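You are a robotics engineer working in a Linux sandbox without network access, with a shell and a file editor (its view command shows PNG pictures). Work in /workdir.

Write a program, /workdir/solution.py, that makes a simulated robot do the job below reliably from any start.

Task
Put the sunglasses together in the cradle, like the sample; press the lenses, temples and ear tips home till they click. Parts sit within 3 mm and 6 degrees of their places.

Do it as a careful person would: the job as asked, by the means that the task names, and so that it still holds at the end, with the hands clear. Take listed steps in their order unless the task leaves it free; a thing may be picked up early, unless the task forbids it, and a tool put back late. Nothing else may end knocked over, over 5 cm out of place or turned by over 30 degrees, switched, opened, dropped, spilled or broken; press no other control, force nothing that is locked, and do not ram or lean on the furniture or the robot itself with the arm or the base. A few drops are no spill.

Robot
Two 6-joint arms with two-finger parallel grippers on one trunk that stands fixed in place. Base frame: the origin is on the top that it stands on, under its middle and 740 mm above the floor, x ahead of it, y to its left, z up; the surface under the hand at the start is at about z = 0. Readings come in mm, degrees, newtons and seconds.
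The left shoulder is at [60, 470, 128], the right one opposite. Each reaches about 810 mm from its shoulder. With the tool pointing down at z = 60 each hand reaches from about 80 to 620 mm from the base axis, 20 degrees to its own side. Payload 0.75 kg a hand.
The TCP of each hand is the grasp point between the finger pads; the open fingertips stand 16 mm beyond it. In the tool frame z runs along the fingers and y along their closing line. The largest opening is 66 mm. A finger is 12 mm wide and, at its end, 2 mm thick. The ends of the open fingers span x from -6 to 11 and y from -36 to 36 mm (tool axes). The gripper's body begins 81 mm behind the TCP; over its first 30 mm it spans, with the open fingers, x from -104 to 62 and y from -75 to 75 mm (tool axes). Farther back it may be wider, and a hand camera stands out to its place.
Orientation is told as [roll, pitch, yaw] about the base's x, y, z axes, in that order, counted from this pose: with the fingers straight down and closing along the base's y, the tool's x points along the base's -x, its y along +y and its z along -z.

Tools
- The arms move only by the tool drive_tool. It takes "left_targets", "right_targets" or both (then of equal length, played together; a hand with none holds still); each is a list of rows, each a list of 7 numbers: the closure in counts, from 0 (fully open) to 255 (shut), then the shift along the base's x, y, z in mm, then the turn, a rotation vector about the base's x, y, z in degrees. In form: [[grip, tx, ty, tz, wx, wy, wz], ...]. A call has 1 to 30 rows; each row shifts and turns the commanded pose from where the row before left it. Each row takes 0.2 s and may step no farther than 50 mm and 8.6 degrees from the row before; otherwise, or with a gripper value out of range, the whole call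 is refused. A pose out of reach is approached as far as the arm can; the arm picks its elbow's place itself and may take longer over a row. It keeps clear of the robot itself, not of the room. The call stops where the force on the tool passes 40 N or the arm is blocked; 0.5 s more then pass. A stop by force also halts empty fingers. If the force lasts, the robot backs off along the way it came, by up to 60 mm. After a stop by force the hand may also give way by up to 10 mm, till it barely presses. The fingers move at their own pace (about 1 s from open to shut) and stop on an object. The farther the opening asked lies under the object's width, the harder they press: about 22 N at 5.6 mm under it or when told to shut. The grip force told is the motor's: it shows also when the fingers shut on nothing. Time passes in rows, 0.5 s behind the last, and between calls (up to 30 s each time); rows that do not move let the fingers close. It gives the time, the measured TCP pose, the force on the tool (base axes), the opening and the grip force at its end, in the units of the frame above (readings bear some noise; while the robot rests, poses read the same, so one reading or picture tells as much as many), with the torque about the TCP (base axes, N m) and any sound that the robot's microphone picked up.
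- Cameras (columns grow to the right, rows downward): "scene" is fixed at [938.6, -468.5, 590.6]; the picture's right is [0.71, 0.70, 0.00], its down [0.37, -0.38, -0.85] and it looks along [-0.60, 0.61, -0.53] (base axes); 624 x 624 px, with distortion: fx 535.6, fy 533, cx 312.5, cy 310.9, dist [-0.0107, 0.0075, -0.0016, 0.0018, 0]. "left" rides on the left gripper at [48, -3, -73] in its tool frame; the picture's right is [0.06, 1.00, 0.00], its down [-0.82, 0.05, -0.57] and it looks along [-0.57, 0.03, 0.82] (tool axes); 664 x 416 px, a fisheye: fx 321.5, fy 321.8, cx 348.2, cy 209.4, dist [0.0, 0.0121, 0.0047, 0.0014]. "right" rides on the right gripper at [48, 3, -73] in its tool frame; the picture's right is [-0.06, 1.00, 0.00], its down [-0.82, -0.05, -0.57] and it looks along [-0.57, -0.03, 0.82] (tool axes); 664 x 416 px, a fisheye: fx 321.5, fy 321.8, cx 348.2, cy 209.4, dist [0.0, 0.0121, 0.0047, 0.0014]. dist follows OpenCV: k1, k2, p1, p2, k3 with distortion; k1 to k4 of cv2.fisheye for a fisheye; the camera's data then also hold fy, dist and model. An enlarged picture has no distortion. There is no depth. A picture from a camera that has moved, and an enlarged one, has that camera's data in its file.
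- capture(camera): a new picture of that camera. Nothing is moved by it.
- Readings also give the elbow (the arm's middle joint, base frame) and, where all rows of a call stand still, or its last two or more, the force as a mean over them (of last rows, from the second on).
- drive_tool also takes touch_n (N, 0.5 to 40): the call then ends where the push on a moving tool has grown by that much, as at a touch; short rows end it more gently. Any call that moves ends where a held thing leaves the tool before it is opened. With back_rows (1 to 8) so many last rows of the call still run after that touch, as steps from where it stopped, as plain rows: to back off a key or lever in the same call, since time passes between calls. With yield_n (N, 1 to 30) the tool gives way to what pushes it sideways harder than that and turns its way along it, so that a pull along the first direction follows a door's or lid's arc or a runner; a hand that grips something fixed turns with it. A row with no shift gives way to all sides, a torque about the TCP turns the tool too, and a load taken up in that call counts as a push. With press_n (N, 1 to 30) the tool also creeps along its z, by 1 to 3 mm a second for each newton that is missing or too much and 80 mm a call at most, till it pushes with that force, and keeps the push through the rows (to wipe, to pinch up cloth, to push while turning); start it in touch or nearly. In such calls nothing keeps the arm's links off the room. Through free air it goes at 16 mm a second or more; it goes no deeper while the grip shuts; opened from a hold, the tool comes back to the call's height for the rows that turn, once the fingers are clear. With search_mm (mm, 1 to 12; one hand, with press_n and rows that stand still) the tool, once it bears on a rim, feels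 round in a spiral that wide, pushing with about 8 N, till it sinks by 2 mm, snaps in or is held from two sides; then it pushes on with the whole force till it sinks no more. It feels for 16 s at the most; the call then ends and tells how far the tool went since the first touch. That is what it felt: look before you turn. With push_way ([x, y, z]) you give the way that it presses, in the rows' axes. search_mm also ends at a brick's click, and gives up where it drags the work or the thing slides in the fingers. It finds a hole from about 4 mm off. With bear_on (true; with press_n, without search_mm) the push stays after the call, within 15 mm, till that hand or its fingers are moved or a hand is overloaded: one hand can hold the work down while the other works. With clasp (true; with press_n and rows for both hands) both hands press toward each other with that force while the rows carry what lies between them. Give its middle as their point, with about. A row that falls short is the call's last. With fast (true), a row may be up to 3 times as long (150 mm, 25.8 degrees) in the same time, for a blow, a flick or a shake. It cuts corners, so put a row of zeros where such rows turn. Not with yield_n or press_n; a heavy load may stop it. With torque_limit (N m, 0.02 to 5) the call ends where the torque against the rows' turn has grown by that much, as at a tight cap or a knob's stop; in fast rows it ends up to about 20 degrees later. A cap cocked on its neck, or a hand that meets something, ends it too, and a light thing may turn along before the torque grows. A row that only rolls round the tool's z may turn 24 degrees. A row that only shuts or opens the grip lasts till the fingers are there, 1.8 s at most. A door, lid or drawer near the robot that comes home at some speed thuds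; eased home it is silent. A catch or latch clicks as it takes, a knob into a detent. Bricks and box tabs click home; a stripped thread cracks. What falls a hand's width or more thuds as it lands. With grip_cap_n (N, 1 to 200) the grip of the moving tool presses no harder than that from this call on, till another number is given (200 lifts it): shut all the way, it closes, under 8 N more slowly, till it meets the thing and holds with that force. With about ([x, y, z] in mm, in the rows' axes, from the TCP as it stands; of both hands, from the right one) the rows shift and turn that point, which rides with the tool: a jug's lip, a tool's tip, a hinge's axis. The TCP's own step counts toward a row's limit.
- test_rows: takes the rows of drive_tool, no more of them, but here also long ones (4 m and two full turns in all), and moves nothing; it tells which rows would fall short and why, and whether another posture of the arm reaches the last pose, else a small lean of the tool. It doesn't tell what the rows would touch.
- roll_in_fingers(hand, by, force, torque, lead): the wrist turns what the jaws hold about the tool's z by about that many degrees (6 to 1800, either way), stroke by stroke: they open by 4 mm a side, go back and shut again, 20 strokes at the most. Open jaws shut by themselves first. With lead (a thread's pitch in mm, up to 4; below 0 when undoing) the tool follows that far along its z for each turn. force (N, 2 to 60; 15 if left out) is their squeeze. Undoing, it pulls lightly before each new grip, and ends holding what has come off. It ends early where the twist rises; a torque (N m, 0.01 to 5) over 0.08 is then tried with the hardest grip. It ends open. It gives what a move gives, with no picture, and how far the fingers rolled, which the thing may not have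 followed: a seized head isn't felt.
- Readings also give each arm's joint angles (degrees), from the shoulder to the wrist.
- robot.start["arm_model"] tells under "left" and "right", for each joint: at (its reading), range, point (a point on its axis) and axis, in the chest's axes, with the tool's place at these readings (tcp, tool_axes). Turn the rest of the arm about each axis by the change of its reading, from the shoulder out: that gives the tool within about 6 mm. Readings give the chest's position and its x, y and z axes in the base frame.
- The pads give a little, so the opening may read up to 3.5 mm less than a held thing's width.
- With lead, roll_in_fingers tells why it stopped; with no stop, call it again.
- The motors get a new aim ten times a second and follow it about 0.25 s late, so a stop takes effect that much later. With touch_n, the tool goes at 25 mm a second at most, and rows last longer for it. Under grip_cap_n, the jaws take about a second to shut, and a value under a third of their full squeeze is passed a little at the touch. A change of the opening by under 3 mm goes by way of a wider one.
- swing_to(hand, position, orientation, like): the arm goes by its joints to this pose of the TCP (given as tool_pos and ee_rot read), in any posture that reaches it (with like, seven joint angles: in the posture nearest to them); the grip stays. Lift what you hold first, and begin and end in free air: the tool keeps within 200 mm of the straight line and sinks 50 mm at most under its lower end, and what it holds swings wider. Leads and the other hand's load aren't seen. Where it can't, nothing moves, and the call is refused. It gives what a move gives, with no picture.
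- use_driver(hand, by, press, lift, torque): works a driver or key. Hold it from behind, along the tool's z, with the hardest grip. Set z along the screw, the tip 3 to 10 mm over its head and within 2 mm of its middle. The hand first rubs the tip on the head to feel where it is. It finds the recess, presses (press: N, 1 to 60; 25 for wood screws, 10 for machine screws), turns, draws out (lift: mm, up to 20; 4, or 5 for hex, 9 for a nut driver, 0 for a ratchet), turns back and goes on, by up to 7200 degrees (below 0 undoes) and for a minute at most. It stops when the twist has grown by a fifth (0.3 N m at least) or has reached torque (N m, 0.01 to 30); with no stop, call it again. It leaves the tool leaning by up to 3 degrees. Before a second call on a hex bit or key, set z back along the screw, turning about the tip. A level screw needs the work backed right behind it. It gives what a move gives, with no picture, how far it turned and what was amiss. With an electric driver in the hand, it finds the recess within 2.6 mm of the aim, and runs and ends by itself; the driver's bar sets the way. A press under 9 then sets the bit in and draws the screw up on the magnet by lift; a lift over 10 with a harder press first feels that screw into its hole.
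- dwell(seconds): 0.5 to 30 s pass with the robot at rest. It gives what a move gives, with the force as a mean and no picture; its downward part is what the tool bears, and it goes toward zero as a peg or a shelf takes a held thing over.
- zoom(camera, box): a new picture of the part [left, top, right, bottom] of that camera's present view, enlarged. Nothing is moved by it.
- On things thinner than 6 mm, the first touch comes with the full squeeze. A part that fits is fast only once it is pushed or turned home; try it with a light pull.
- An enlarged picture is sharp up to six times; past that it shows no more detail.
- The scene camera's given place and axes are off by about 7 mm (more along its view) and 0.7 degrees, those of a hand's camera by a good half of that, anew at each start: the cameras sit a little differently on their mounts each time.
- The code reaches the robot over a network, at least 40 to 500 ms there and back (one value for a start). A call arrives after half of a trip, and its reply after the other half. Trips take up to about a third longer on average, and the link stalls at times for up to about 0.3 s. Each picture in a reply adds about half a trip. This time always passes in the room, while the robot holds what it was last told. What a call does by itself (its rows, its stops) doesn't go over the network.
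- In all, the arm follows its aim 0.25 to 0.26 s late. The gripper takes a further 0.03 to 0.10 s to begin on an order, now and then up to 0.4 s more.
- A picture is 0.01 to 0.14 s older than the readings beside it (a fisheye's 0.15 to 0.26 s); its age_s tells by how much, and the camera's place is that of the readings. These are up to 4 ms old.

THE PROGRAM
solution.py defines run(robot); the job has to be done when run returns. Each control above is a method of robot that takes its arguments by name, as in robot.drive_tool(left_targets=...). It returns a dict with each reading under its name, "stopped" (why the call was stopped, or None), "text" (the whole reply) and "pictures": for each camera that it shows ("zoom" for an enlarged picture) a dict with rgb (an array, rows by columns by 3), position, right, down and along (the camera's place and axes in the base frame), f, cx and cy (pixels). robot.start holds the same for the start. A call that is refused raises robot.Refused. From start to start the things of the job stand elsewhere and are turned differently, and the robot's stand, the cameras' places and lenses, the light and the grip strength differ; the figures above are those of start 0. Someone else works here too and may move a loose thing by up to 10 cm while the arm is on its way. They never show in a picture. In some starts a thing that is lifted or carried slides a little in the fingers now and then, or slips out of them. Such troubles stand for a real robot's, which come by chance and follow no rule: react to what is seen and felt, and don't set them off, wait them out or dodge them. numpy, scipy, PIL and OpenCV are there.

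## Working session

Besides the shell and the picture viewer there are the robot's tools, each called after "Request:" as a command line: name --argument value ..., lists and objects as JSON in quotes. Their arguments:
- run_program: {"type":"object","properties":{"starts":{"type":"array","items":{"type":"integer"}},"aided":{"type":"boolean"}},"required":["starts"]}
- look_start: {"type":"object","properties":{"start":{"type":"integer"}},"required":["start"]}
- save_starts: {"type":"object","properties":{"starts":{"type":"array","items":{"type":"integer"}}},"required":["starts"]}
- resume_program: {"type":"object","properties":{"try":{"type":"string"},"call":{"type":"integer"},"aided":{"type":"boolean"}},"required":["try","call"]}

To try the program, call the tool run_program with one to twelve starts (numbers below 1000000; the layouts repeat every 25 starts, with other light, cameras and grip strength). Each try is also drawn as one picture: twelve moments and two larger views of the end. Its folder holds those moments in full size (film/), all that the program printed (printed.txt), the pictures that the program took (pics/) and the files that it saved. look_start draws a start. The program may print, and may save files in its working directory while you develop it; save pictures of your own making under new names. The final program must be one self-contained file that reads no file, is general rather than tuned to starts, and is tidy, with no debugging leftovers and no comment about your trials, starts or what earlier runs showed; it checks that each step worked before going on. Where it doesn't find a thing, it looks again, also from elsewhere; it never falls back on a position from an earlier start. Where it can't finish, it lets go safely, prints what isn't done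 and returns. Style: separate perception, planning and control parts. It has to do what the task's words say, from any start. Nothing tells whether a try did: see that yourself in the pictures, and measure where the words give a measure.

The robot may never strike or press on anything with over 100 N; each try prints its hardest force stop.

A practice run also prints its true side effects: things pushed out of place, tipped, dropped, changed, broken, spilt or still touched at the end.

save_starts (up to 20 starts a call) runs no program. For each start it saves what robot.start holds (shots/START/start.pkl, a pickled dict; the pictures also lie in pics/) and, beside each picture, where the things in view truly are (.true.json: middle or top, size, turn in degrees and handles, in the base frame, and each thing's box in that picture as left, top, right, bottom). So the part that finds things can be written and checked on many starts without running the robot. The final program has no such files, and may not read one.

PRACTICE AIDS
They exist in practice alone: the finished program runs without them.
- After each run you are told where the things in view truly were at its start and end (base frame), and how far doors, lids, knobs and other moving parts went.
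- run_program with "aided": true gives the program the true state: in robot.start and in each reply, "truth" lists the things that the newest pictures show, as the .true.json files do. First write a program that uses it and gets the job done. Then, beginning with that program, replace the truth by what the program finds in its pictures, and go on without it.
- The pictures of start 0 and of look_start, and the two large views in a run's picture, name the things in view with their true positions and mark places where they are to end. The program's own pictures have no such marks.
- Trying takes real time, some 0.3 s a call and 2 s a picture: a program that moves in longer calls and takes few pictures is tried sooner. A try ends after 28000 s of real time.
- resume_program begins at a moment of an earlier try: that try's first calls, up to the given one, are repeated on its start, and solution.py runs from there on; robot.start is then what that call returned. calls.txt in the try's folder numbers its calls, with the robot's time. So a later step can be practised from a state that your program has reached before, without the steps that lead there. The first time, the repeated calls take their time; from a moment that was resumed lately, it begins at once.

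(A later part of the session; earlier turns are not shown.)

```bash
cd /workdir; cat src/d_edges.py src/d_search.py src/e_belief.py src/f_world.py
```

```text
# ======================================================================================
# Perception: fitting a shape's outline to a picture.
# ======================================================================================

class Picture:
    """A camera picture with its lens model."""

    def __init__(self, data):
        self.rgb = np.ascontiguousarray(data["rgb"], np.float32)
        self.focal = np.array([data["f"], data.get("fy", data["f"])], float)
        self.centre = np.array([data["cx"], data["cy"]], float)
        self.model = data.get("model", "pinhole")
        self.dist = np.array(data.get("dist", np.zeros(5)), float)
        self.told_pose = pose(Rotation.from_matrix(np.c_[data["right"], data["down"], data["along"]]).as_matrix(),
                              data["position"])
        self.size = np.array(self.rgb.shape[1::-1])

    def project(self, points):
        """Pixels of points in the camera's frame."""
        flat = points[..., :2] / np.maximum(points[..., 2:], 1e-3)
        square = (flat ** 2).sum(-1, keepdims=True)
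        k = self.dist
        if self.model == "fisheye":
            radius = np.sqrt(square) + 1e-9
            angle = np.arctan(radius)
            flat = flat * angle / radius * np.polyval([k[3], k[2], k[1], k[0], 1], angle ** 2)
        elif self.model == "radial":
            skew = np.array([k[3], k[2]])
            flat = flat * (np.polyval([k[4], k[1], k[0], 1], square) + 2 * (flat @ skew)[..., None]) + square * skew
        return flat * self.focal + self.centre

    def holds(self, pixels, margin=0):
        return ((pixels >= margin) & (pixels <= self.size - 1 - margin)).all(-1)

    def cover(self, placed, margin):
        """A mask of the coloured solids of (shape, pose in the camera) pairs, some pixels wider than they are."""
        mask = np.zeros(self.size[::-1], np.float32)
        for corners, colour in (solid for shape, where in placed for solid in moved(where, shape.solids)):
            if colour not in (PLAIN, STROKE) and corners[:, 2].min() > 0:
                pixels = self.project(np.linspace(corners[:, None], corners, 6).reshape(-1, 3)).clip(-1e4, 1e4)
                cv2.fillConvexPoly(mask, cv2.convexHull(pixels.astype(np.int32)), 1)
        return cv2.dilate(mask, np.ones((2 * margin + 1,) * 2))

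    def colours(self, pixels):
        return cv2.remap(self.rgb, pixels.astype(np.float32), None, cv2.INTER_LINEAR, borderMode=cv2.BORDER_REPLICATE)


def strength_of(colour, rgb):
    """A level that is higher on a colour than round it, in any light."""
    red, green, blue = np.moveaxis(np.log(rgb + 12), -1, 0)
    redness = red + 0.6 * blue - 1.6 * green
    return np.select([colour == RED, colour == GOLD, colour == GREEN], [redness, -redness, -redness - 0.3 * red],
                     -np.maximum(red, np.maximum(green, blue)))


class Outline:
    """Points on the outline of one of the (shape, pose in the camera) pairs, where a picture should show it."""

    def __init__(self, picture, placed, spacing=5.0):
        shape, where = placed[0]
        ends = carry(where, shape.points)[shape.edge_ends]
        sides = shape.edge_sides @ where[:3, :3].T
        facing = -np.einsum("esc,ec->es", sides, unit(ends.mean(1)))
        lengths = np.linalg.norm(unit(ends[:, 1]) - unit(ends[:, 0]), axis=1) * picture.focal[0]
        breadths = (facing * shape.side_areas).max(1) * picture.focal[0] ** 2 / (ends[:, 0] ** 2).sum(1) / (lengths + 1e-9)
        # At a grazing angle a glossy face mirrors the room and pales; of a narrow one, the wrong edge would be taken.
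        glossy = np.isin(shape.colours[shape.edge_owners], (RED, GOLD))
        pale = glossy & (facing.max(1) < 0.42)
        contour = ((facing > 0.15 * glossy[:, None]).sum(1) == 1) & (~pale | (breadths > 14))
        lengths *= contour & (shape.colours[shape.edge_owners] != PLAIN)
        marks = np.arange(spacing / 2, lengths.sum() - 1e-6, spacing)
        edge = np.searchsorted(np.cumsum(lengths), marks)
        share = ((np.cumsum(lengths)[edge] - marks) / lengths[edge])[:, None]
        points = ends[edge, 0] * (1 - share) + ends[edge, 1] * share
        inside = (points[:, 2] > 10) & picture.holds(picture.project(points), 6)
        edge, share, points = edge[inside], share[inside], points[inside]

        along = unit(ends[edge, 1] - ends[edge, 0])
        outward = unit(np.cross(along, points))
        flip = np.sign((outward * sides[edge].sum(1)).sum(1))[:, None]
        owner, depth = shape.edge_owners[edge], np.linalg.norm(points, axis=1)
        rays = unit(unit(points) + np.array([-2, 0.5, 4])[:, None, None] * outward * flip / picture.focal[0])
        nearest, colour = self._first_hits(placed, rays.reshape(-1, 3), np.tile(owner, 3))
        nearest, colour = nearest.reshape(3, -1), colour.reshape(3, -1)
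        alike = (colour == shape.colours[owner]) | ((colour == HOLLOW) & (shape.colours[owner] == RED))
        free = nearest > depth * (1 - 15 / picture.focal[0]) - 0.5
        keep = (free[0] | alike[0]) & free[1:].all(0) & ~alike[1:].any(0)
        self.points = carry(inverse(where), points[keep])
        self.tangents = (along * flip)[keep] @ where[:3, :3]
        self.colours = shape.colours[owner[keep]]
        self.faint = (self.colours == STEEL) | pale[edge[keep]]
        self.ends, self.share = shape.edge_ends[edge[keep]], share[keep]  # DEV

    @staticmethod
    def _first_hits(placed, rays, owners):
        nearest, colours = np.full(len(rays), np.inf), np.full(len(rays), PLAIN)
        for number, (shape, where) in enumerate(placed):
            ray, solid, depth = shape.hits(inverse(where)[:3, 3], rays @ where[:3, :3])
            depth = np.where((solid == owners[ray]) & (number == 0), np.nan, depth)
            np.fmin.at(nearest, ray, depth)
            first = depth == nearest[ray]
            colours[ray[first]] = shape.colours[solid[first]]
        return nearest, colours

    def seen(self, picture, where):
        """The points' pixels, their outward normals, and how far each of the six motions moves them along these."""
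        points = carry(where, self.points)
        pixels = picture.project(points)
        slopes = (picture.project(points + 0.01 * where[:3, :3].T[:, None]) - pixels) / 0.01
        normals = unit(np.einsum("anp,na->np", slopes, self.tangents)[:, ::-1] * (1, -1))
        shifts = np.einsum("anp,np->na", slopes, normals)
        return pixels, normals, np.c_[shifts, np.cross(self.points, shifts)]


def find_edges(picture, spots, normals, colours, reach):
    """How far along each normal the picture shows an edge of that colour, and whether it shows one."""
    span = int(np.ceil(reach.max())) + 6
    steps = np.arange(-span, span + 1)
    track = spots[:, None] + steps[None, :, None] * normals[:, None]
    aside = (normals[:, ::-1] * [1, -1])[:, None]
    rgb = sum(picture.colours(track + aside * step) for step in (-1.3, 0, 1.3)) / 3
    kind = colours[:, None]
    level = strength_of(kind, rgb)
    step_height = cv2.filter2D(level, -1, np.array([[0.2, 0.4, 0.4, 0, -0.4, -0.4, -0.2]]))
    stroke_depth = np.minimum(level - np.roll(level, 4, 1), level - np.roll(level, -4, 1))
    strength = np.where(kind == STROKE, 1.5 * stroke_depth, np.where(kind == STEEL, np.abs(step_height), step_height))
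    peak = (strength >= np.roll(strength, 1, 1)) & (strength >= np.roll(strength, -1, 1))
    near = steps / (reach[:, None] + 1)
    score = np.tanh(strength / 0.45) * (1 - 0.5 * near ** 2) * (np.abs(near) <= 1) * peak
    best, rows = score.argmax(1).clip(5, 2 * span - 5), np.arange(len(spots))
    found = (score[rows, best] > 0) & (strength[rows, best] > 0.16)

    window = rgb[rows[:, None], best[:, None] + np.arange(-5, 6)]
    contrast = window[:, 1:3].mean(1) - window[:, 8:10].mean(1)
    slope = np.maximum(np.einsum("nsc,nc->ns", window[:, 1:-2] - window[:, 2:-1], contrast), 0)
    slope = np.maximum(slope - 0.25 * slope.max(1, keepdims=True), 0)
    fine = slope @ np.arange(-3.5, 4) / (slope.sum(1) + 1e-9)
    grey = window.mean(2)
    dip = np.maximum(np.minimum(grey[:, :1], grey[:, -1:]) - grey, 0) ** 2
    fine = np.where(colours == STROKE, dip @ np.arange(-5, 6) / (dip.sum(1) + 1e-9), fine)
    return steps[best] + fine, found


def likely_shifts(picture, spots, normals, colours, reach, count=3):
    """The shifts of a whole outline, up to reach pixels, that best lay it on edges of its colours."""
    scale = max(1.0, reach / 40)
    span = int(reach / scale) + 1
    score = np.zeros((2 * span + 1,) * 2, np.float32)
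    for colour in set(colours) - {STEEL}:
        rgb = cv2.erode(picture.rgb, np.ones((int(scale) | 1,) * 2)) if colour == STROKE else picture.rgb
        small = cv2.resize(rgb, None, fx=1 / scale, fy=1 / scale, interpolation=cv2.INTER_AREA)
        level = cv2.GaussianBlur(strength_of(np.array(colour), small), (0, 0), 0.9)
        level = np.pad(level, span + 1, mode="edge")
        down, right = np.gradient(level)
        bends = np.gradient(down)[0], *np.gradient(right)
        for (x, y), (nx, ny) in zip(((spots[colours == colour] + 0.5) / scale).astype(int) + 1, normals[colours == colour]):
            window = np.s_[y:y + 2 * span + 1, x:x + 2 * span + 1]
            if colour == STROKE:
                fall = -4 * (ny * ny * bends[0][window] + 2 * nx * ny * bends[1][window] + nx * nx * bends[2][window])
            else:
                fall = -nx * right[window] - ny * down[window] - np.abs(ny * right[window] - nx * down[window])
            score += np.clip(fall / 0.12, 0, 1)
    steps = np.stack(np.meshgrid(*[np.arange(-span, span + 1)] * 2), -1)
    score *= 1 - 0.2 * (steps ** 2).sum(-1) / span ** 2
    peaks = (score == cv2.dilate(score, np.ones((7, 7)))) & (score >= 0.6 * score.max())
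    return steps[peaks][np.argsort(-score[peaks])[:count]] * scale


class Fit:
    """A shape's pose in the camera as a picture shows it, found from a guess and that guess's covariance."""

    EDGE_NOISE, LEAST_SUPPORT = 1.5, 0.5

    def __init__(self, picture, placed, covariance):
        self.picture, self.covariance = picture, covariance
        (self.shape, self.guess), self.others = placed[0], placed[1:]
        self.twist, self.information, self.support = np.zeros(6), np.zeros((6, 6)), 0.0
        self.outline = outline = Outline(picture, placed)
        self.in_view = len(outline.points) >= 12
        if not self.in_view:
            return
        pixels, normals, slopes = outline.seen(picture, self.guess)
        centre = outline.points.mean(0)
        spot = picture.project(carry(self.guess, centre))
        drift = np.array([picture.project(carry(nudged(self.guess, step), centre)) - spot for step in 1e-4 * np.eye(6)]).T / 1e-4
        scatter = drift @ covariance @ drift.T
        reach = min(3 * np.sqrt(np.linalg.eigvalsh(scatter)[-1]), 280)
        gain = covariance @ drift.T @ np.linalg.inv(scatter + np.eye(2) * (2 + reach / 60) ** 2)
        for shift in likely_shifts(picture, pixels, normals, outline.colours, reach + 4):
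            twist, information, support = self._settle(outline, gain @ shift, covariance - gain @ drift @ covariance)
            if support >= self.support:
                self.twist, self.information, self.support = twist, information, support
            if support > 0.8:
                break

    @property
    def found(self):
        return self.in_view and self.support >= self.LEAST_SUPPORT

    def polish(self, others):
        """Fit again, with the outline of the pose found among the other things' new poses."""
        self.outline = Outline(self.picture, [(self.shape, nudged(self.guess, self.twist))] + others)
        self.in_view = len(self.outline.points) >= 12
        if self.in_view:
            doubt = np.linalg.inv(np.linalg.inv(self.covariance) + self.information / 50)
            self.twist, self.information, self.support = self._settle(self.outline, self.twist, doubt)

    def travel(self):
        """How far, in mm, the outline was seen to lie from the guess."""
        slopes = self.outline.seen(self.picture, self.guess)[2]
        return np.abs(slopes @ self.twist / np.linalg.norm(slopes[:, :3], axis=1)).max()

    def _settle(self, outline, twist, doubt):
        prior = np.linalg.inv(self.covariance)
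        pixels, normals, slopes = outline.seen(self.picture, nudged(self.guess, twist))
        reach = np.minimum(2.5 * np.sqrt(((slopes @ doubt) * slopes).sum(1)), 50) + 4
        while True:
            offsets, found = find_edges(self.picture, pixels, normals, outline.colours, reach)
            edges = pixels + normals * offsets[:, None]
            for strictness in (1.2, 2, 2.5):
                misses = ((edges - pixels) * normals).sum(1)
                weights = found / (1 + (strictness * misses / reach) ** 2) ** 2 / (self.EDGE_NOISE * reach / 3) ** 2
                information = slopes.T @ (slopes * weights[:, None])
                twist = twist + np.linalg.solve(information + prior, slopes.T @ (weights * misses) - prior @ twist)
                pixels, normals, slopes = outline.seen(self.picture, nudged(self.guess, twist))
            if reach.max() <= 3:
                slack = 0.8 + 0.15 * np.linalg.norm(slopes[:, :3], axis=1)
                agree = found & (np.abs(((edges - pixels) * normals).sum(1)) < slack)
                expected = self.picture.holds(pixels, 3) & (found | ~outline.faint)
                return twist, information, agree.sum() / max(expected.sum(), 0.6 * len(agree))
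            reach = np.maximum(reach * 0.65, 3)


class TableView:
    """A wide picture laid out as seen from above, in which to look for things by their marks."""

    CORNER, CELL, ROWS, COLUMNS, BORDER = np.array([-330, -600]), 3.0, 320, 400, 36

    def __init__(self, picture, eye, hidden, known):
        self.picture, self.eye, self.layers = picture, eye, {}
        rgb = cv2.GaussianBlur(picture.rgb, (0, 0), 0.7)
        level, redness = np.log(rgb[..., 1] + 12), strength_of(np.array(RED), rgb)
        ground = cv2.morphologyEx(level, cv2.MORPH_CLOSE, np.ones((int(60 * picture.focal[0] / eye[2, 3]) | 1,) * 2))
        dim = np.clip((ground - level - 0.4) / 0.4, 0, 1)
        reddish = np.clip((redness - np.median(redness) - 0.1) / 0.2, 0, 1) * (ground - level > 0.15)
        clear = (1 - np.maximum(dim, reddish)) * (level > np.percentile(level, 70) - 1)
        maps = np.dstack([reddish * (1 - known), dim * (1 - reddish) * (1 - known), np.maximum(clear, known)])
        self.maps = cv2.dilate(maps * (1 - hidden[..., None]), np.ones((3, 3)))

    def layer(self, level):
        """The maps for points at one height, made tolerant by a few mm."""
        if level not in self.layers:
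            cells = np.dstack(np.broadcast_arrays(*np.indices((self.ROWS, self.COLUMNS)), level))
            points = cells * self.CELL + np.r_[self.CORNER, 0]
            pixels = self.picture.project(carry(inverse(self.eye), points)).astype(np.float32)
            maps = cv2.remap(self.maps, pixels, None, cv2.INTER_LINEAR)
            for share in (0.9, 0.7):
                maps = np.maximum(maps, share * cv2.dilate(maps, cv2.getStructuringElement(cv2.MORPH_CROSS, (3, 3))))
            self.layers[level] = [np.pad(maps[..., kind], self.BORDER) for kind in (REDDISH, DARK, CLEAR)]
        return self.layers[level]

    def candidates(self, marks, count=6):
        """Scores and poses on the table at which these marks match, the best first."""
        yaws, peaks = np.arange(0, 360, 6) * DEG, []
        for yaw in yaws:
            score = 1.0
            for kind, points in marks:
                cells = np.round(points @ turn(Z * yaw).T / self.CELL + (self.BORDER, self.BORDER, 0)).astype(int)
                score = score * sum(self.layer(z)[kind][x:x + self.ROWS, y:y + self.COLUMNS] for x, y, z in cells) / len(cells)
            for _ in range(3):
                spot = np.unravel_index(score.argmax(), score.shape)
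                peaks.append((score[spot] ** (2 / len(marks)), flat_pose(*(self.CORNER + np.array(spot) * self.CELL), 0, yaw)))
                cv2.circle(score, (int(spot[1]), int(spot[0])), 12, 0, -1)
        best = []
        for score, place in sorted(peaks, key=lambda peak: -peak[0]):
            if len(best) < count and all(norm(difference(place, other) / spread(25, 25)) > 1 for _, other in best):
                best.append((score, place))
        return best


# ======================================================================================
# Perception: a Kalman filter over the things' poses and the errors of the robot's readings.
# ======================================================================================

class Estimate:
    """A pose, and how each of the unknowns moves it along its own axes."""

    def __init__(self, frame, slopes):
        self.pose, self.slopes = frame, slopes

    def __matmul__(self, other):
        if isinstance(other, Estimate):
            return Estimate(self.pose @ other.pose, adjoint(inverse(other.pose)) @ self.slopes + other.slopes)
        return Estimate(self.pose @ other, adjoint(inverse(other)) @ self.slopes)

    def inverse(self):
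        return Estimate(inverse(self.pose), -adjoint(self.pose) @ self.slopes)


class Belief:
    """Named poses with one covariance for them all."""

    def __init__(self):
        self.poses, self.slots, self.covariance = {}, {}, np.zeros((0, 0))

    def __getitem__(self, name):
        return Estimate(self.poses[name], np.eye(6, len(self.covariance), self.slots[name].start))

    def assume(self, name, frame, deviations):
        """Set a pose afresh, forgetting what was known of it."""
        if name not in self.slots:
            self.slots[name] = slice(len(self.covariance), len(self.covariance) + 6)
            self.covariance = np.pad(self.covariance, (0, 6))
        self.poses[name] = frame
        self.covariance[self.slots[name]] = self.covariance[:, self.slots[name]] = 0
        self.loosen(name, deviations)

    def derive(self, name, estimate):
        """Set a pose to one that follows from the others."""
        self.poses[name] = estimate.pose
        self.covariance[self.slots[name]] = estimate.slopes @ self.covariance
        self.covariance[:, self.slots[name]] = self.covariance @ estimate.slopes.T

    def loosen(self, name, deviations, about=np.eye(4)):
        """Add doubt to a pose, along the axes of a frame given in it."""
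        root = adjoint(about) * deviations
        self.covariance[self.slots[name], self.slots[name]] += root @ root.T

    def doubt(self, estimate):
        return estimate.slopes @ self.covariance @ estimate.slopes.T

    def learn(self, estimate, twist, information):
        """Take in a fit that began at this estimate and moved it by a twist."""
        cross, doubt = self.covariance @ estimate.slopes.T, self.doubt(estimate)
        change = cross @ np.linalg.solve(doubt, twist)
        self.covariance -= cross @ information @ np.linalg.solve(np.eye(6) + doubt @ information, cross.T)
        self.covariance = (self.covariance + self.covariance.T) / 2
        self.poses = {name: nudged(frame, change[self.slots[name]]) for name, frame in self.poses.items()}

    def copy(self):
        other = Belief()
        other.poses, other.slots, other.covariance = dict(self.poses), dict(self.slots), self.covariance.copy()
        return other


class World:
    """Where the hands, the cameras and the things truly are. Each thing is placed in its parent:
    another thing, a hand, or the table (None)."""

    JOINT_DOUBTS = [spread((6, 4, 1), (0.3, 0.3, 1)), spread(0.1, (0.1, 0.3, 0)), spread(0.1, (0.1, 0.6, 0.1)),
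                    spread(0.1, (3, 0.1, 0.1)), spread(0.1, (0, 2, 0.1)), spread(0.1, (2.5, 0, 0.1))]

    def __init__(self, start):
        self.linkages = {side: Linkage(start, side) for side in SIDES}
        self.belief, self.parents, self.joints, self.openings = Belief(), {}, {}, {}
        self.clicks = self.pops = 0
        self.note(start)
        for side in SIDES:
            for joint, deviations in enumerate(self.JOINT_DOUBTS):
                self.belief.assume((side, joint), pose(), deviations)
            mount = inverse(self.linkages[side].tool(self.joints[side])) @ Picture(start["pictures"][side]).told_pose
            self.belief.assume((side, "camera"), mount, spread(3.5, 0.35))
        self.belief.assume(("scene", "camera"), Picture(start["pictures"]["scene"]).told_pose, spread((7, 7, 20), 0.7))

    def note(self, reply):
        for sounds in re.findall(r"^heard:.*", reply.get("text", ""), re.MULTILINE):
            self.clicks += sounds.count("snap") + sounds.count("click")
            self.pops += sounds.count("pop")
        for side in SIDES:
            self.joints[side] = self.linkages[side].read(reply)
            self.openings[side] = round(reply[side + "_gripper_width"], 1)

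    def tool(self, side, q=None):
        """The true pose of a tool at these joint readings."""
        linkage = self.linkages[side]
        frame = pose(None, linkage.shoulder)
        for joint, step in enumerate(linkage.steps(self.joints[side] if q is None else q)):
            frame = frame @ self.belief.poses[side, joint] @ step
        return frame

    def solve(self, side, tool, near=None):
        """The joint readings at which a tool truly has this pose; None if it is too far."""
        linkage = self.linkages[side]
        offsets = np.array([turn_vector(self.belief.poses[side, joint]) @ axis for joint, axis in enumerate(linkage.AXES)])
        q = linkage.solve(tool, near)
        for _ in range(3):
            if q is None:
                return None
            q = linkage.solve(tool @ inverse(self.tool(side, q - offsets)) @ linkage.tool(q), q)
        return None if q is None else q - offsets

    def estimate(self, name):
        """The pose of a thing or a hand in the base frame."""
        if name in self.parents:
            return self.estimate(self.parents[name]) @ self.belief[name]
        result = Estimate(pose(), np.zeros((6, len(self.belief.covariance))))
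        if name is not None:
            result = result @ pose(None, self.linkages[name].shoulder)
            for joint, step in enumerate(self.linkages[name].steps(self.joints[name])):
                result = result @ self.belief[name, joint] @ step
        return result

    def pose(self, name):
        if name in self.parents:
            return self.pose(self.parents[name]) @ self.belief.poses[name]
        return pose() if name is None else self.tool(name)

    def locate(self, place):
        return self.pose(place.parent) @ place.pose

    def camera(self, name):
        return self.estimate(name if name in SIDES else None) @ self.belief[name, "camera"]

    def put(self, name, parent, frame, deviations):
        self.parents[name] = parent
        self.belief.assume(name, frame, deviations)

    def lay(self, name, frame):
        """Put a thing somewhere on the table. A part may lie on something; a tray comes with its parts."""
        for member, part in PARTS.items():
            if member not in self.parents and part.store and part.store.parent == name:
                self.put(member, name, part.store.pose, spread((0.5, 0.5, 0.1), (0.3, 0.3, 1)))
        self.put(name, None, frame, spread(0, 0))
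        doubt = spread((60, 60, 6), (7, 7, 20)) if name in PARTS else spread((60, 60, 0.1), (0.05, 0.05, 20))
        self.belief.loosen(name, doubt, pose(frame[:3, :3].T, SHAPES[name].centres.mean(0)))

    def family(self, name):
        """A thing and all that is on it."""
        return [name] + [member for child, parent in self.parents.items() if parent == name for member in self.family(child)]

    def root(self, name):
        """The thing at the bottom of what a thing is on."""
        return self.root(self.parents[name]) if self.parents[name] in self.parents else name

    def snapshot(self):
        return self.belief.copy(), dict(self.parents)

    def restore(self, snapshot):
        self.belief, self.parents = snapshot[0].copy(), dict(snapshot[1])

    def attach(self, name, parent):
        """From now on a thing moves with this parent."""
        self.belief.derive(name, self.estimate(parent).inverse() @ self.estimate(name))
        self.parents[name] = parent

    def load(self, side):
        return next((name for name, parent in self.parents.items() if parent == side), None)

    def bodies(self):
        """All that may stand in a camera's view, as shapes with their poses."""
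        result = {name: (SHAPES[name], self.pose(name)) for name in self.parents}
        for side in SIDES:
            tool, frames = self.tool(side), self.linkages[side].frames(self.joints[side])
            result[side] = fingers(self.openings[side]), tool
            result[side, "hand"] = HAND_BODY, tool
            result[side, "forearm"] = FOREARM_BODY, frames[3]
        return result
```

```bash
cd /workdir; cat src/g_eyes.py src/k_arm.py
```

```text
class Eyes:
    """Takes pictures of things and corrects the world by them."""

    def __init__(self, robot, world):
        self.robot, self.world = robot, world
        self.views = {name: Picture(data) for name, data in robot.start["pictures"].items()}

    def enlarge(self, camera, points, margin):
        """A picture that reaches a margin beyond those points that are in view."""
        view, local = self.views[camera], carry(inverse(self.world.camera(camera).pose), points)
        local = local[(local[:, 2] > 0.62 * np.linalg.norm(local, axis=1)) & view.holds(view.project(local))]
        local = local if len(local) else np.array([30 * Z])
        flat = local[:, :2] / local[:, 2:]
        middle = (flat.min(0) + flat.max(0)) / 2
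        half = max(np.ptp(flat, axis=0).max() / 2 + margin / local[:, 2].mean(), view.size[0] / view.focal[0] / 12)
        corners = np.sort(view.project(np.c_[oblong(*middle, half, half), np.ones(4)]), axis=0)
        frame = corners[1:3].clip(0, view.size).ravel().tolist()
        # A picture is older than its readings, so the arm has to rest first.
        self.world.note(self.robot.dwell(seconds=0.5))
        return Picture(self.robot.zoom(camera=camera, box=frame)["pictures"]["zoom"])

    def corners(self, names):
        return np.vstack([carry(self.world.pose(name), SHAPES[name].coloured) for name in names])

    def unsureness(self, camera, name):
        """The standard deviation, in mm, of a thing's place before a camera."""
        doubt = self.world.belief.doubt(self.world.camera(camera).inverse() @ self.world.estimate(name))
        return np.sqrt(np.linalg.eigvalsh(doubt[:3, :3])[-1])

    def look(self, camera, name, points=None, margin=10.0):
        """Take a picture of a thing, or of some points on it, and fit it."""
        points = self.corners([name]) if points is None else points
        return self.fit(camera, self.enlarge(camera, points, margin + 2.5 * self.unsureness(camera, name)), name)

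    def look_at_fingers(self, side):
        tips = FINGERTIP + np.outer((-0.5, 0.5), Y) * self.world.openings[side]
        return self.fit(side, self.enlarge(side, carry(self.world.tool(side), tips), 24), side)

    def fit(self, camera, picture, name):
        """Fit a thing to a picture and, if it is found, learn from that."""
        world, placed = self.world, self._placed(camera, name)
        shape, where = placed[0]
        middle = shape.centres.mean(0)
        ray = middle - inverse(where)[:3, 3]
        world.belief.assume("misfit", pose(), spread(0, 0))
        across = 0.08 + 0.0008 * norm(ray)
        world.belief.loosen("misfit", spread((across, across, 0.004 * norm(ray)), (0.3, 0.3, 0.1)), pose(facing(ray), middle))
        estimate = world.camera(camera).inverse() @ world.estimate(name) @ world.belief["misfit"]
        fit, before = Fit(picture, placed, world.belief.doubt(estimate)), world.snapshot()
        if fit.in_view:
            world.belief.learn(estimate, fit.twist, fit.information)
            fit.polish(self._placed(camera, name)[1:])
            world.restore(before)
        if fit.found:
            world.belief.learn(estimate, fit.twist, fit.information)
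        return fit

    def track(self, camera, name, points=None, margin=10.0):
        """Look at a thing that may have shifted a little. False if it should be in view and is not."""
        world, before = self.world, self.world.snapshot()
        fit, base = self.look(camera, name, points, margin), world.parents[name]
        if fit.found or not fit.in_view:
            return True
        if base in PARTS and PARTS[name].kind != "lens" and self.fit(camera, fit.picture, base).found:
            if self.fit(camera, fit.picture, name).support > 0.35:
                return True
        world.belief.loosen(world.root(name), spread((3, 3, 0), (0, 0, 2)))
        world.belief.loosen(name, spread(1, (2, 2, 4)))
        if self.fit(camera, fit.picture, name).support > 0.55:
            return True
        world.restore(before)
        return False

    def look_at_load(self, side):
        """Look at what a hand holds and tell whether it is seen. Its pose is taken anew only if it is seen to have slid."""
        world, name, before = self.world, self.world.load(side), self.world.snapshot()
        picture, give, results = self.enlarge(side, self.corners([name]), 14), spread((1, 0.3, 1), (1, 3, 1)), []
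        held, down = shifted(world.belief.poses[name], -FINGERTIP), -world.tool(side)[2, :3] * (1, 0, 1)
        slides = sorted(itertools.product(range(-84, 85, 14), range(0, 41, 8)), key=lambda slide: abs(slide[0]) + 2 * slide[1])
        for doubt, (swing, sink) in [(give, (0, 0))] + [(spread((3, 1, 3), (3, 7, 4)), slide) for slide in slides]:
            world.restore(before)
            world.belief.poses[name] = pose(turn(Y * swing * DEG), FINGERTIP + sink * down) @ held
            pinch = inverse(world.belief.poses[name]) @ pose(None, FINGERTIP)
            if SHAPES[name].distances(pinch[None, :3, 3]) < 5:
                world.belief.loosen(name, doubt, pinch)
                fit = self.fit(side, picture, name)
                results.append((fit.support * fit.in_view - (doubt is not give) * (0.1 + (abs(swing) + sink) / 1000), fit, world.snapshot()))
                if results[-1][0] > 0.75:
                    break
        score, fit, after = max(results, key=lambda result: result[0])
        world.restore(after if score > 0.5 and fit.travel() > 0.5 else before)
        return score > 0.5

    def _placed(self, camera, name):
        eye, bodies = inverse(self.world.camera(camera).pose), self.world.bodies()
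        bodies.pop((camera, "hand"), None)
        return [(shape, eye @ frame) for shape, frame in [bodies.pop(name), *bodies.values()]]

    def search(self, camera, names, least_score):
        """Look for things anywhere in a camera's view. Tells which were found."""
        world, missing, view = self.world, list(names), None
        world.note(self.robot.dwell(seconds=0.5))
        picture = Picture(self.robot.capture(camera=camera)["pictures"][camera])
        for name in names:
            view = view or self._table_view(camera, picture, missing)
            guesses = [guess for guess in self._guesses(view, name) if self._possible(camera, name, guess[1])]
            for _ in range(2):
                if name in missing and guesses and guesses[0][0] > least_score:
                    near = [norm(difference(frame, guesses[0][1])[:2]) < 110 for _, frame in guesses]
                    if self._confirm(camera, name, list(itertools.compress(guesses, near))):
                        missing, view = [other for other in missing if other != name], None
                    guesses = list(itertools.compress(guesses, np.logical_not(near)))
        return [name for name in names if name not in missing]

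    def _table_view(self, camera, picture, missing):
        """The view from above, without the camera's own fingers and the things that are known."""
        world, eye = self.world, self.world.camera(camera).pose
        sought = [member for name in missing for member in world.family(name)]
        known = [(SHAPES[name], inverse(eye) @ world.pose(name)) for name in world.parents if name not in sought]
        own = [(fingers(world.openings[camera]), inverse(eye) @ world.tool(camera))] if camera in SIDES else []
        return TableView(picture, eye, picture.cover(own, 6), picture.cover(known, 2))

    def _guesses(self, view, name):
        """Scores and poses of a thing, with all that is on it, the best first."""
        world, before, guesses = self.world, self.world.snapshot(), []
        for rest in resting_poses(name):
            rest = shifted(rest, 5 * Z * (name in PARTS))
            world.lay(name, rest)
            marks = [(kind, carry(world.pose(member), points)) for member in world.family(name)
                     for kind, points in MARKS.get(member, ()) if kind != CLEAR or member not in world.parents.values()]
            guesses += [(score, place @ rest) for score, place in view.candidates(marks)]
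        world.restore(before)
        return sorted(guesses, key=lambda guess: -guess[0])

    def _possible(self, camera, name, frame):
        """Whether a pose can be looked at closely, and is not that of the sample, whose parts look like the others."""
        world, middle = self.world, carry(frame, SHAPES[name].centres.mean(0))
        on_sample = name != "sample" and "sample" in world.parents and norm(middle[:2] - world.pose("sample")[:2, 3]) < 55
        return not on_sample and unit(carry(inverse(world.camera(camera).pose), middle))[2] > 0.62

    def _confirm(self, camera, name, guesses):
        """Try scored poses of a thing on a closer picture, and keep the one that fits best."""
        world, before, results = self.world, self.world.snapshot(), []
        world.lay(name, guesses[0][1])
        members = [member for member in world.family(name) if member in MARKS]
        picture = self.enlarge(camera, self.corners(members), 15)
        for score, frame in guesses:
            if score > 0.7 * guesses[0][0]:
                world.restore(before)
                world.lay(name, frame)
                estimate = world.camera(camera).inverse() @ world.estimate(name) @ pose(frame[:3, :3].T)
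                world.belief.learn(estimate, np.zeros(6), np.diag(spread((7, 7, 20), (20, 20, 6)) ** -2))
                fits = [self.fit(camera, picture, member) for member in members]
                support = np.average([fit.support for fit in fits], weights=[len(fit.outline.points) + 1 for fit in fits])
                results.append((support, score, world.snapshot()))
        support, _, best = max(results, key=lambda result: result[0] + result[1] / 2)
        sure = support > 0.65 or name == "sample"
        world.restore(best if sure else before)
        return sure


# ======================================================================================
# Control: one arm.
# ======================================================================================

class Trouble(Exception):
    """A step has not worked."""


class Arm:
    """The joints are soft: each rests off its aim by a sag, and by a band of friction against its motion."""

    BANDS = np.array([0.29, 0.62, 0.5, 0.06, 0.08, 0.26]) * DEG
    USUAL_SAG = np.array([0, -0.9, -0.5, 0, 0, 0]) * DEG
    STIFFNESS = np.array([43, 265, 227, 20, 37, 10.4]) * 1000

    def __init__(self, robot, world, side):
        self.robot, self.world, self.side, self.linkage = robot, world, side, world.linkages[side]
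        self.closure, self.sag, self.anchored = 0, self.USUAL_SAG, False
        self.aim = self.joints + self.sag

    @property
    def joints(self):
        return self.world.joints[self.side]

    @property
    def tool(self):
        return self.world.tool(self.side)

    def anchor(self):
        """Make the robot's commanded pose, which no reading tells, the known aim."""
        tool = self.linkage.tool(self.aim)
        angles = Rotation.from_matrix(tool[:3, :3] @ TOOL_DOWN).as_euler("xyz", degrees=True)
        with contextlib.suppress(self.robot.Refused):
            self.world.note(self.robot.swing_to(hand=self.side, position=tool[:3, 3].tolist(), orientation=angles.tolist()))
            self.anchored = True

    def drive(self, aims):
        """Run a row for each of these joint aims."""
        for first in range(0, len(aims), 30):
            tools = [self.linkage.tool(q) for q in [self.aim, *aims[first:first + 30]]]
            steps = [difference(after, before) / spread(1, 1) for before, after in itertools.pairwise(tools)]
            try:
                reply = self.robot.drive_tool(**{self.side + "_targets": [[self.closure, *step.tolist()] for step in steps]})
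            except self.robot.Refused as refusal:
                raise Trouble(f"the {self.side} arm refused: {refusal}") from refusal
            self.world.note(reply)
            self.aim = aims[first + len(steps) - 1]
            if reply["stopped"] or "out of reach" in reply["text"]:
                self.aim, self.anchored = self.joints + self.sag, False
                raise Trouble(f"the {self.side} arm stopped: {reply['stopped'] or 'out of reach'}")

    def follow(self, postures):
        """Pass through postures, a row for each, leading every joint by its friction."""
        leads = [(self.aim - self.joints - self.sag).clip(-self.BANDS, self.BANDS)]
        for step in np.diff([self.joints, *postures], axis=0):
            leads.append((leads[-1] + 4 * step).clip(-self.BANDS, self.BANDS))
        self.drive(postures + self.sag + leads[1:])
        self.adjust_sag((postures[-1] - self.joints).clip(-0.5 * DEG, 0.5 * DEG))

    def adjust_sag(self, change):
        """The sag is kept within bounds, so that an arm that has met something does not push ever harder."""
        self.sag = (self.sag + change).clip(self.USUAL_SAG - 1.2 * DEG, self.USUAL_SAG + 1.2 * DEG)

    def travel(self, goal):
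        """Go to a posture by a free route."""
        if not self.anchored:
            self.anchor()
        if sweep(goal, self.joints) < 25:
            return
        way = Room(self.world, self.side).route(self.joints, goal)
        if way is None:
            raise Trouble(f"the {self.side} arm has no free way")
        fine = np.vstack([np.linspace(first, last, int(sweep(first, last) / 8) + 2) for first, last in itertools.pairwise(way)])
        steps = np.array([difference(*pair) for pair in itertools.pairwise(map(self.linkage.tool, fine))]) / spread(38, 7)
        times = np.r_[0, np.cumsum(np.linalg.norm(steps.reshape(-1, 2, 3), axis=2).max(1))]
        marks = np.r_[np.arange(0.5, times[-1] - 0.3), max(times[-1] - 0.3, 0), times[-1]]
        self.sag = self.USUAL_SAG
        self.follow(np.array([np.interp(marks, times, joint) for joint in fine.T]).T)

    def park(self):
        heading = turn(Z * 10 * DEG * -np.sign(self.linkage.shoulder[1]))
        q = self.linkage.solve(pose(heading @ turn(Y * 10 * DEG) @ TOOL_DOWN, self.linkage.shoulder + heading @ (270, 0, 160)))
        self.travel(q)

    def posture(self, tool, near=None):
        q = self.world.solve(self.side, tool, near)
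        if q is None:
            raise Trouble(f"a place is out of the {self.side} arm's reach")
        return q

    def glide(self, goal, stride=10.0):
        """Take the tool straight to a pose, to within a few mm."""
        start, way = self.tool, difference(goal, self.tool)
        count = int(max(norm(way[:3]) / stride, norm(way[3:]) / (5 * DEG))) + 1
        tools = [pose(turn(step[3:]) @ start[:3, :3], start[:3, 3] + step[:3]) for step in np.linspace(0, way, count + 1)[1:]]
        self.follow(np.array([self.posture(tool, self.joints) for tool in tools]))

    def nudge(self, way, point, may_touch=False):
        """Move a point of the tool by a few mm. The command only shifts, which keeps the wrist steady."""
        before, chance = self.joints, np.random.default_rng(0)
        pull = self.aim - before - self.sag
        to_joints = np.linalg.inv(self.linkage.jacobian(self.aim))[:, :3]
        to_point = self.linkage.jacobian(before, point)[:3]
        best, noise = np.zeros(3), 0.7 * np.vstack([np.eye(3), -np.eye(3)])[:, None]
        for size in (5, 1.5, 0.5):
            steps = best + chance.normal(0, size, (600, 3))
            pulls = pull + (steps + noise) @ to_joints.T
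            misses = (pulls - pulls.clip(-0.9 * self.BANDS, 0.9 * self.BANDS)) @ to_point.T - way
            best = steps[((misses ** 2).mean(0) + 0.004 * steps ** 2).sum(1).argmin()]
        aim = self.linkage.solve(shifted(self.linkage.tool(self.aim), best), self.aim)
        if aim is None:
            raise Trouble(f"the {self.side} arm is stretched out")
        self.drive([aim])
        if not may_touch:
            pull, moved_by = self.aim - self.joints - self.sag, self.joints - before
            expected = np.where(abs(moved_by) > 0.1 * DEG, np.sign(moved_by) * self.BANDS, pull.clip(-self.BANDS, self.BANDS))
            self.adjust_sag(pull - (0.4 * pull + 0.6 * expected).clip(-self.BANDS, self.BANDS))

    def settle(self, spot, point, tolerance):
        """Bring a point of the tool to a spot, in free air."""
        for leeway in np.linspace(1, 1.6, 15):
            miss = spot - carry(self.tool, point)
            print('     settle', miss.round(2))  # DEV
            if norm(miss / tolerance) < leeway:
                return
            self.nudge(miss, point)
        raise Trouble(f"the {self.side} hand does not get to its place")

    def push(self, spot, point, force):
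        """Push a point of the tool down toward a spot, so that it bears on it with a force."""
        q = self.posture(shifted(self.tool, spot - carry(self.tool, point)), self.joints)
        give = -force * self.linkage.jacobian(q, point)[2] / self.STIFFNESS
        aim = q + self.sag + give + self.BANDS * np.tanh(3 * give / self.BANDS)
        self.drive([(self.aim + aim) / 2, aim])

    def relax(self):
        self.drive(np.linspace(self.aim, self.joints + self.sag, 3)[1:])

    def open_to(self, opening, relaxing=False):
        before, self.closure = self.closure, int(np.clip(round(255 * (1 - opening / FULL_OPENING)), 0, 255))
        if relaxing:
            self.relax()
        elif self.closure != before:
            self.drive([self.aim])
```

```bash
cd /workdir; cat src/h_plan.py
```

```text
# ======================================================================================
# Planning: free room, routes and grips.
# ======================================================================================

ROUTE_MARGIN = 16.0
TRANSFER_COST, FAILURE_COST = 1.3, 2.0


class Room:
    """The free room of one arm, among the things as they stand now."""

    def __init__(self, world, side, without=None, other_arm=True):
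        self.world, self.side, self.linkage = world, side, world.linkages[side]
        self.load = world.load(side)
        left_out = [member for name in (self.load, without) if name for member in world.family(name)]
        names = [name for name in world.parents if name not in left_out]
        balls = [MAST_BALLS] + [np.pad(carry(world.pose(name), SHAPES[name].cloud), ((0, 0), (0, 1))) for name in names]
        self.rear = min([-150.0] + [world.pose(name)[0, 3] - 130 for name in world.parents])
        if other_arm:
            balls.append(arm_balls(world, OTHER_SIDE[side], world.joints[OTHER_SIDE[side]]))
        self.balls = np.vstack(balls)

    def allows(self, q):
        """Whether the joints keep off their limits and the arm off its singular postures."""
        if q is None:
            return False
        low, high = self.linkage.limits.T
        inside = (q > low + 5 * DEG).all() and (q < high - 5 * DEG).all()
        return inside and q[2] > 30 * DEG and abs(q[3]) < 125 * DEG and q[4] > 20 * DEG

    def gaps(self, q, opening):
        """How far the fingers, and the rest of the arm, keep from everything."""
        tool, joints = self.world.tool(self.side, q), self.linkage.frames(q)[:, :3, 3]
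        own = np.c_[np.vstack([joints[0] - np.outer((128, 83, 33), Z), np.linspace(joints[1], joints[2], 7)[:5]]),
                    (98, 84, 66, 56, 48, 42, 36, 30)]
        balls = np.vstack([own, self.balls])
        local = carry(inverse(tool), balls[:, :3])
        square = (local ** 2).sum(1)
        gaps = []
        for shape, near in ((fingers(round(opening)), square < 140 ** 2), (HAND_BODY, (square < 260 ** 2) & (local[:, 2] < -25))):
            near |= balls[:, 3] > 0
            corners = carry(tool, shape.points).min(0)
            gaps.append(min((shape.distances(local[near]) - balls[near, 3]).min(), corners[2], corners[0] - self.rear))
        high = self.balls[self.balls[:, 2] > 45]
        forearm, offsets = unit(joints[3] - joints[2]), high[:, :3] - joints[2]
        offsets -= np.outer((offsets @ forearm).clip(0, FOREARM), forearm)
        return gaps[0], min(gaps[1], (np.linalg.norm(offsets, axis=1) - high[:, 3]).min() - 42, joints[2, 0] - self.rear)

    def gap(self, q):
        """The least gap of the arm and its load."""
        gap = min(self.gaps(q, self.world.openings[self.side]))
        if self.load:
            frame = self.world.tool(self.side, q) @ self.world.belief.poses[self.load]
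            corners, local = SHAPES[self.load].points, carry(inverse(frame), self.balls[:, :3])
            outside = np.linalg.norm(local - local.clip(corners.min(0), corners.max(0)), axis=1)
            gap = min(gap, (outside - self.balls[:, 3]).min(), carry(frame, corners)[:, 2].min() - 10)
        return gap

    def route(self, start, goal):
        """Joint angles to pass through on a free way, or None."""
        margins = [min(self.gap(q) - 2, ROUTE_MARGIN) for q in (start, goal)]

        def free(first, last):
            shares = np.linspace(0, 1, int(sweep(first, last) / 18) + 2)
            for share in shares[np.argsort(np.arange(len(shares)) * 0.618 % 1)]:
                q = first + share * (last - first)
                margin = min(ROUTE_MARGIN + 8, margins[0] + sweep(start, q) / 12, margins[1] + sweep(q, goal) / 12)
                if self.gap(q) < margin:
                    return False
            return True

        for rise in (0, 3, 6, 10, 15, 21, 28, 36):
            up = np.array([0, -rise * DEG, 0, 0, 0, 0])
            for way in ([start, (start + goal) / 2 + up, goal], [start, start + up, goal + up, goal]):
                if all(free(*leg) for leg in itertools.pairwise(way)):
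                    return way
        return self._explore(start, goal, free)

    def _explore(self, start, goal, free):
        """Grow a tree of free legs from each end till they meet."""
        chance, trees = np.random.default_rng(0), ([[start]], [[goal]])
        for _ in range(400):
            q = start + (goal - start) * chance.uniform(0, 1, 6) + chance.normal((0, -12, 0, 0, 0, 0), 18) * DEG
            if self.allows(q) and self.gap(q) > ROUTE_MARGIN:
                nearest = [min(tree, key=lambda way: sweep(way[-1], q)) for tree in trees]
                joined = [free(way[-1], q) for way in nearest]
                if all(joined):
                    return nearest[0] + [q] + nearest[1][::-1]
                for tree, way in itertools.compress(zip(trees, nearest), joined):
                    tree.append(way + [q])
        return None


def sweep(first, last):
    """About how far the hand's corners travel between two postures."""
    return norm((last - first) * (550, 550, 420, 170, 230, 110))


def arm_balls(world, side, q):
    """Balls that enclose an arm."""
    joints = world.linkages[side].frames(q)[:, :3, 3]
    links = np.vstack([np.linspace(joints[1], joints[2], 8), np.linspace(joints[2], joints[3], 8)])
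    hand = np.array([(0, 0, -160, 50), (-65, 0, -110, 55), (45, 0, -85, 30)]
                    + [(0, way * y, z, radius) for way in (-1, 1) for y, z, radius in ((40, -95, 50), (42, -45, 38), (30, -5, 30))])
    return np.vstack([np.c_[links, np.full(16, 48)], np.c_[carry(world.tool(side, q), hand[:, :3]), hand[:, 3]]])


@dataclass
class Transfer:
    """How one arm takes a part from one place to another. The cost includes the transfers that are to follow."""
    name: str
    side: str
    grip: Grip
    origin: Place
    goal: Place
    cost: float


def strain(q, tool):
    """How badly a posture suits fine work: stretched, near the straight wrist, or leaning across the arm."""
    across = tool[:3, 2] @ (-np.sin(q[0]), np.cos(q[0]), 0)
    return (28 * DEG / (q[2] - 11 * DEG)) ** 3 + (22 * DEG / q[4]) ** 3 + 2 * across ** 2 + 0.2 * (q[5] / np.pi) ** 4


class Planner:
    """Plans how a part gets to its seat, if need be by way of places where it is put down and gripped anew.
    It shuns the tool poses at which something has failed."""

    def __init__(self, world, name, failed=()):
        self.world, self.name, self.part, self.failed = world, name, PARTS[name], failed
        self.rooms = {side: Room(world, side, name, other_arm=False) for side in SIDES}
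        self.origin = origin = Place(world.parents[name], world.belief.poses[name], self.part.seat.depth)
        self.holds, self.present_grip = list(itertools.product(SIDES, self.part.grips)), None
        if origin.parent in SIDES:
            self.present_grip = Grip(self.part.shape, inverse(origin.pose), world.openings[origin.parent] + 1)
            self.holds.append((origin.parent, self.present_grip))
        self.hold_costs = np.array([TRANSFER_COST + grip.cost for _, grip in self.holds])

    def next_transfer(self):
        """The first transfer of the best way to the seat, or None."""
        direct = self.search([], [self.part.seat])
        if direct and direct.cost < 3 * TRANSFER_COST:
            return direct
        return self.search(self.stopovers(), [self.part.seat])

    def put_down(self):
        """The transfer of a held part to some free place, or None."""
        return self.search([], self.stopovers())

    def search(self, stopovers, goals):
        """Find the cheapest way by reach alone, add what its room costs, and go on so till the cheapest way is a known one."""
        places, known = [self.origin, *stopovers, *goals], set()
        costs = np.array([self.strains(place) for place in places])
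        while True:
            total, way = cheapest_way(costs, self.hold_costs, len(goals))
            if total == np.inf:
                return None
            unknown = {(place, hold) for first, hold, last in way for place in (first, last)} - known
            if not unknown:
                return Transfer(self.name, *self.holds[way[0][1]], self.origin, places[way[0][2]], total)
            place, hold = min(unknown, key=lambda pair: 0 < pair[0] <= len(stopovers))
            costs[place, hold] += self.tightness(places[place], *self.holds[hold])
            known.add((place, hold))

    def strains(self, place):
        """For each hold, its strain at a place; infinite where it does not reach."""
        if place.parent in SIDES:
            return np.array([0 if grip is self.present_grip else np.inf for _, grip in self.holds])
        frame, result = self.world.locate(place), np.full(len(self.holds), np.inf)
        for number, (side, grip) in enumerate(self.holds):
            tool = frame @ grip.tool
            if carry(tool, HAND_BODY.points)[:, 2].min() > 5 and self.rooms[side].allows(q := self.rooms[side].linkage.solve(tool)):
                result[number] = strain(q, tool)
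        return 0.3 * result if place is self.origin or place.depth == 0 else result + (place is not self.part.seat)

    def tightness(self, place, side, grip):
        """A cost for how narrowly the hand gets to a place and away; infinite if it does not."""
        if place.parent in SIDES:
            return 0.0
        if grip is not self.present_grip and not grip.clean:
            return np.inf
        room, tool = self.rooms[side], self.world.locate(place) @ grip.tool
        stations = [(shifted(tool, 1.5 * Z), 5), (shifted(tool, Z * (place.depth + 30)), 0)]
        stations += [(backed(tool, share * grip.retreat), 14) for share in (0.5, 1)]
        q, cost, failures = None, 0.0, sum(norm(difference(tool, other) / spread(20, 20)) < 1 for other in self.failed)
        for tool, slack in stations:
            q = self.world.solve(side, tool, q)
            if not room.allows(q):
                return np.inf
            finger_gap, hand_gap = np.array(room.gaps(q, grip.width + slack)) + 2 * (grip is self.present_grip)
            if finger_gap < -0.5 or hand_gap < 5:
                return np.inf
            cost = max(cost, (8 / hand_gap) ** 2 + 1 / (finger_gap + 1.5))
        return cost + FAILURE_COST * failures

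    def stopovers(self):
        stores = [self.part.store] if self.part.store and self.origin.parent != self.part.store.parent else []
        return stores + list(itertools.islice(self.table_places(), 30))

    def table_places(self):
        """Free places for the part between the things, where there must be table."""
        world, chance, rests = self.world, np.random.default_rng(0), resting_poses(self.name)
        others = [(SHAPES[name], world.pose(name)) for name in world.parents if name != self.name]
        posts = np.array([(0, 0)] + [linkage.shoulder[:2] for linkage in world.linkages.values()])
        standing = np.vstack([carry(frame, shape.points) for shape, frame in others])
        table = ConvexHull(np.vstack([posts, standing[standing[:, 2] < 5, :2]])).equations
        for number in range(3000):
            place = flat_pose(*chance.uniform((60, -260, 0, -np.pi), (450, 260, 0, np.pi))) @ rests[number % len(rests)]
            points = carry(place, self.part.shape.cloud[::5])
            if ((points[:, :2] @ table[:, :2].T + table[:, 2]).max() < -5
                    and (np.linalg.norm(points[:, None, :2] - posts, axis=2) > (80, 140, 140)).all()
                    and all(shape.distances(carry(inverse(frame), points)).min() > 15 for shape, frame in others)):
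                yield Place(None, place, 0.0)


def cheapest_way(costs, hold_costs, goal_count):
    """From the cost of each hold at each place, the least total from the first place to one of the last ones,
    and its steps as (place, hold, place)."""
    totals, ways = np.r_[0, np.full(len(costs) - 1, np.inf)], [[]] * len(costs)
    for _ in range(4):
        taking = totals[:, None] + costs
        origins, arriving = taking.argmin(0), taking.min(0) + hold_costs + costs
        ways = [ways[origins[hold]] + [(origins[hold], hold, place)] if arriving[place, hold] < totals[place] else ways[place]
                for place, hold in enumerate(arriving.argmin(1))]
        totals = np.minimum(totals, arriving.min(1))
    return min(zip(totals[::-1][:goal_count], ways[::-1]), default=(np.inf, []))


def easiest_order(world, names):
    """The order in which parts are least in each other's way."""
    def cost(order):
        before, total = world.snapshot(), 0.0
        for name in order:
            transfer = Planner(world, name).search([], [PARTS[name].seat])
            total += transfer.cost if transfer else 8 * TRANSFER_COST
            world.put(name, PARTS[name].seat.parent, PARTS[name].seat.pose, spread(1, 1))
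        world.restore(before)
        return total

    return min(itertools.permutations(names), key=cost)


def viewpoint(world, side, target, height):
    """A posture from which a hand's camera looks down on a point of the table, or None."""
    room, shoulder = Room(world, side, other_arm=False), world.linkages[side].shoulder[:2]
    way = np.asarray(target)[:2] - shoulder
    for drop, short in itertools.product((0, 25, 50, 80), (40, 90, 0, 150)):
        radius = np.clip(norm(way) - short, 200, 470 - short)
        lean = np.arctan2(norm(way) - radius + 48, height - drop + 73) - 17 * DEG
        rotation = turn(Z * np.arctan2(way[1], way[0])) @ turn(-Y * lean) @ TOOL_DOWN
        q = world.solve(side, pose(rotation, np.r_[shoulder + radius * unit(way), height - drop]))
        if room.allows(q) and room.gap(q) > 30:
            return q
    return None
```

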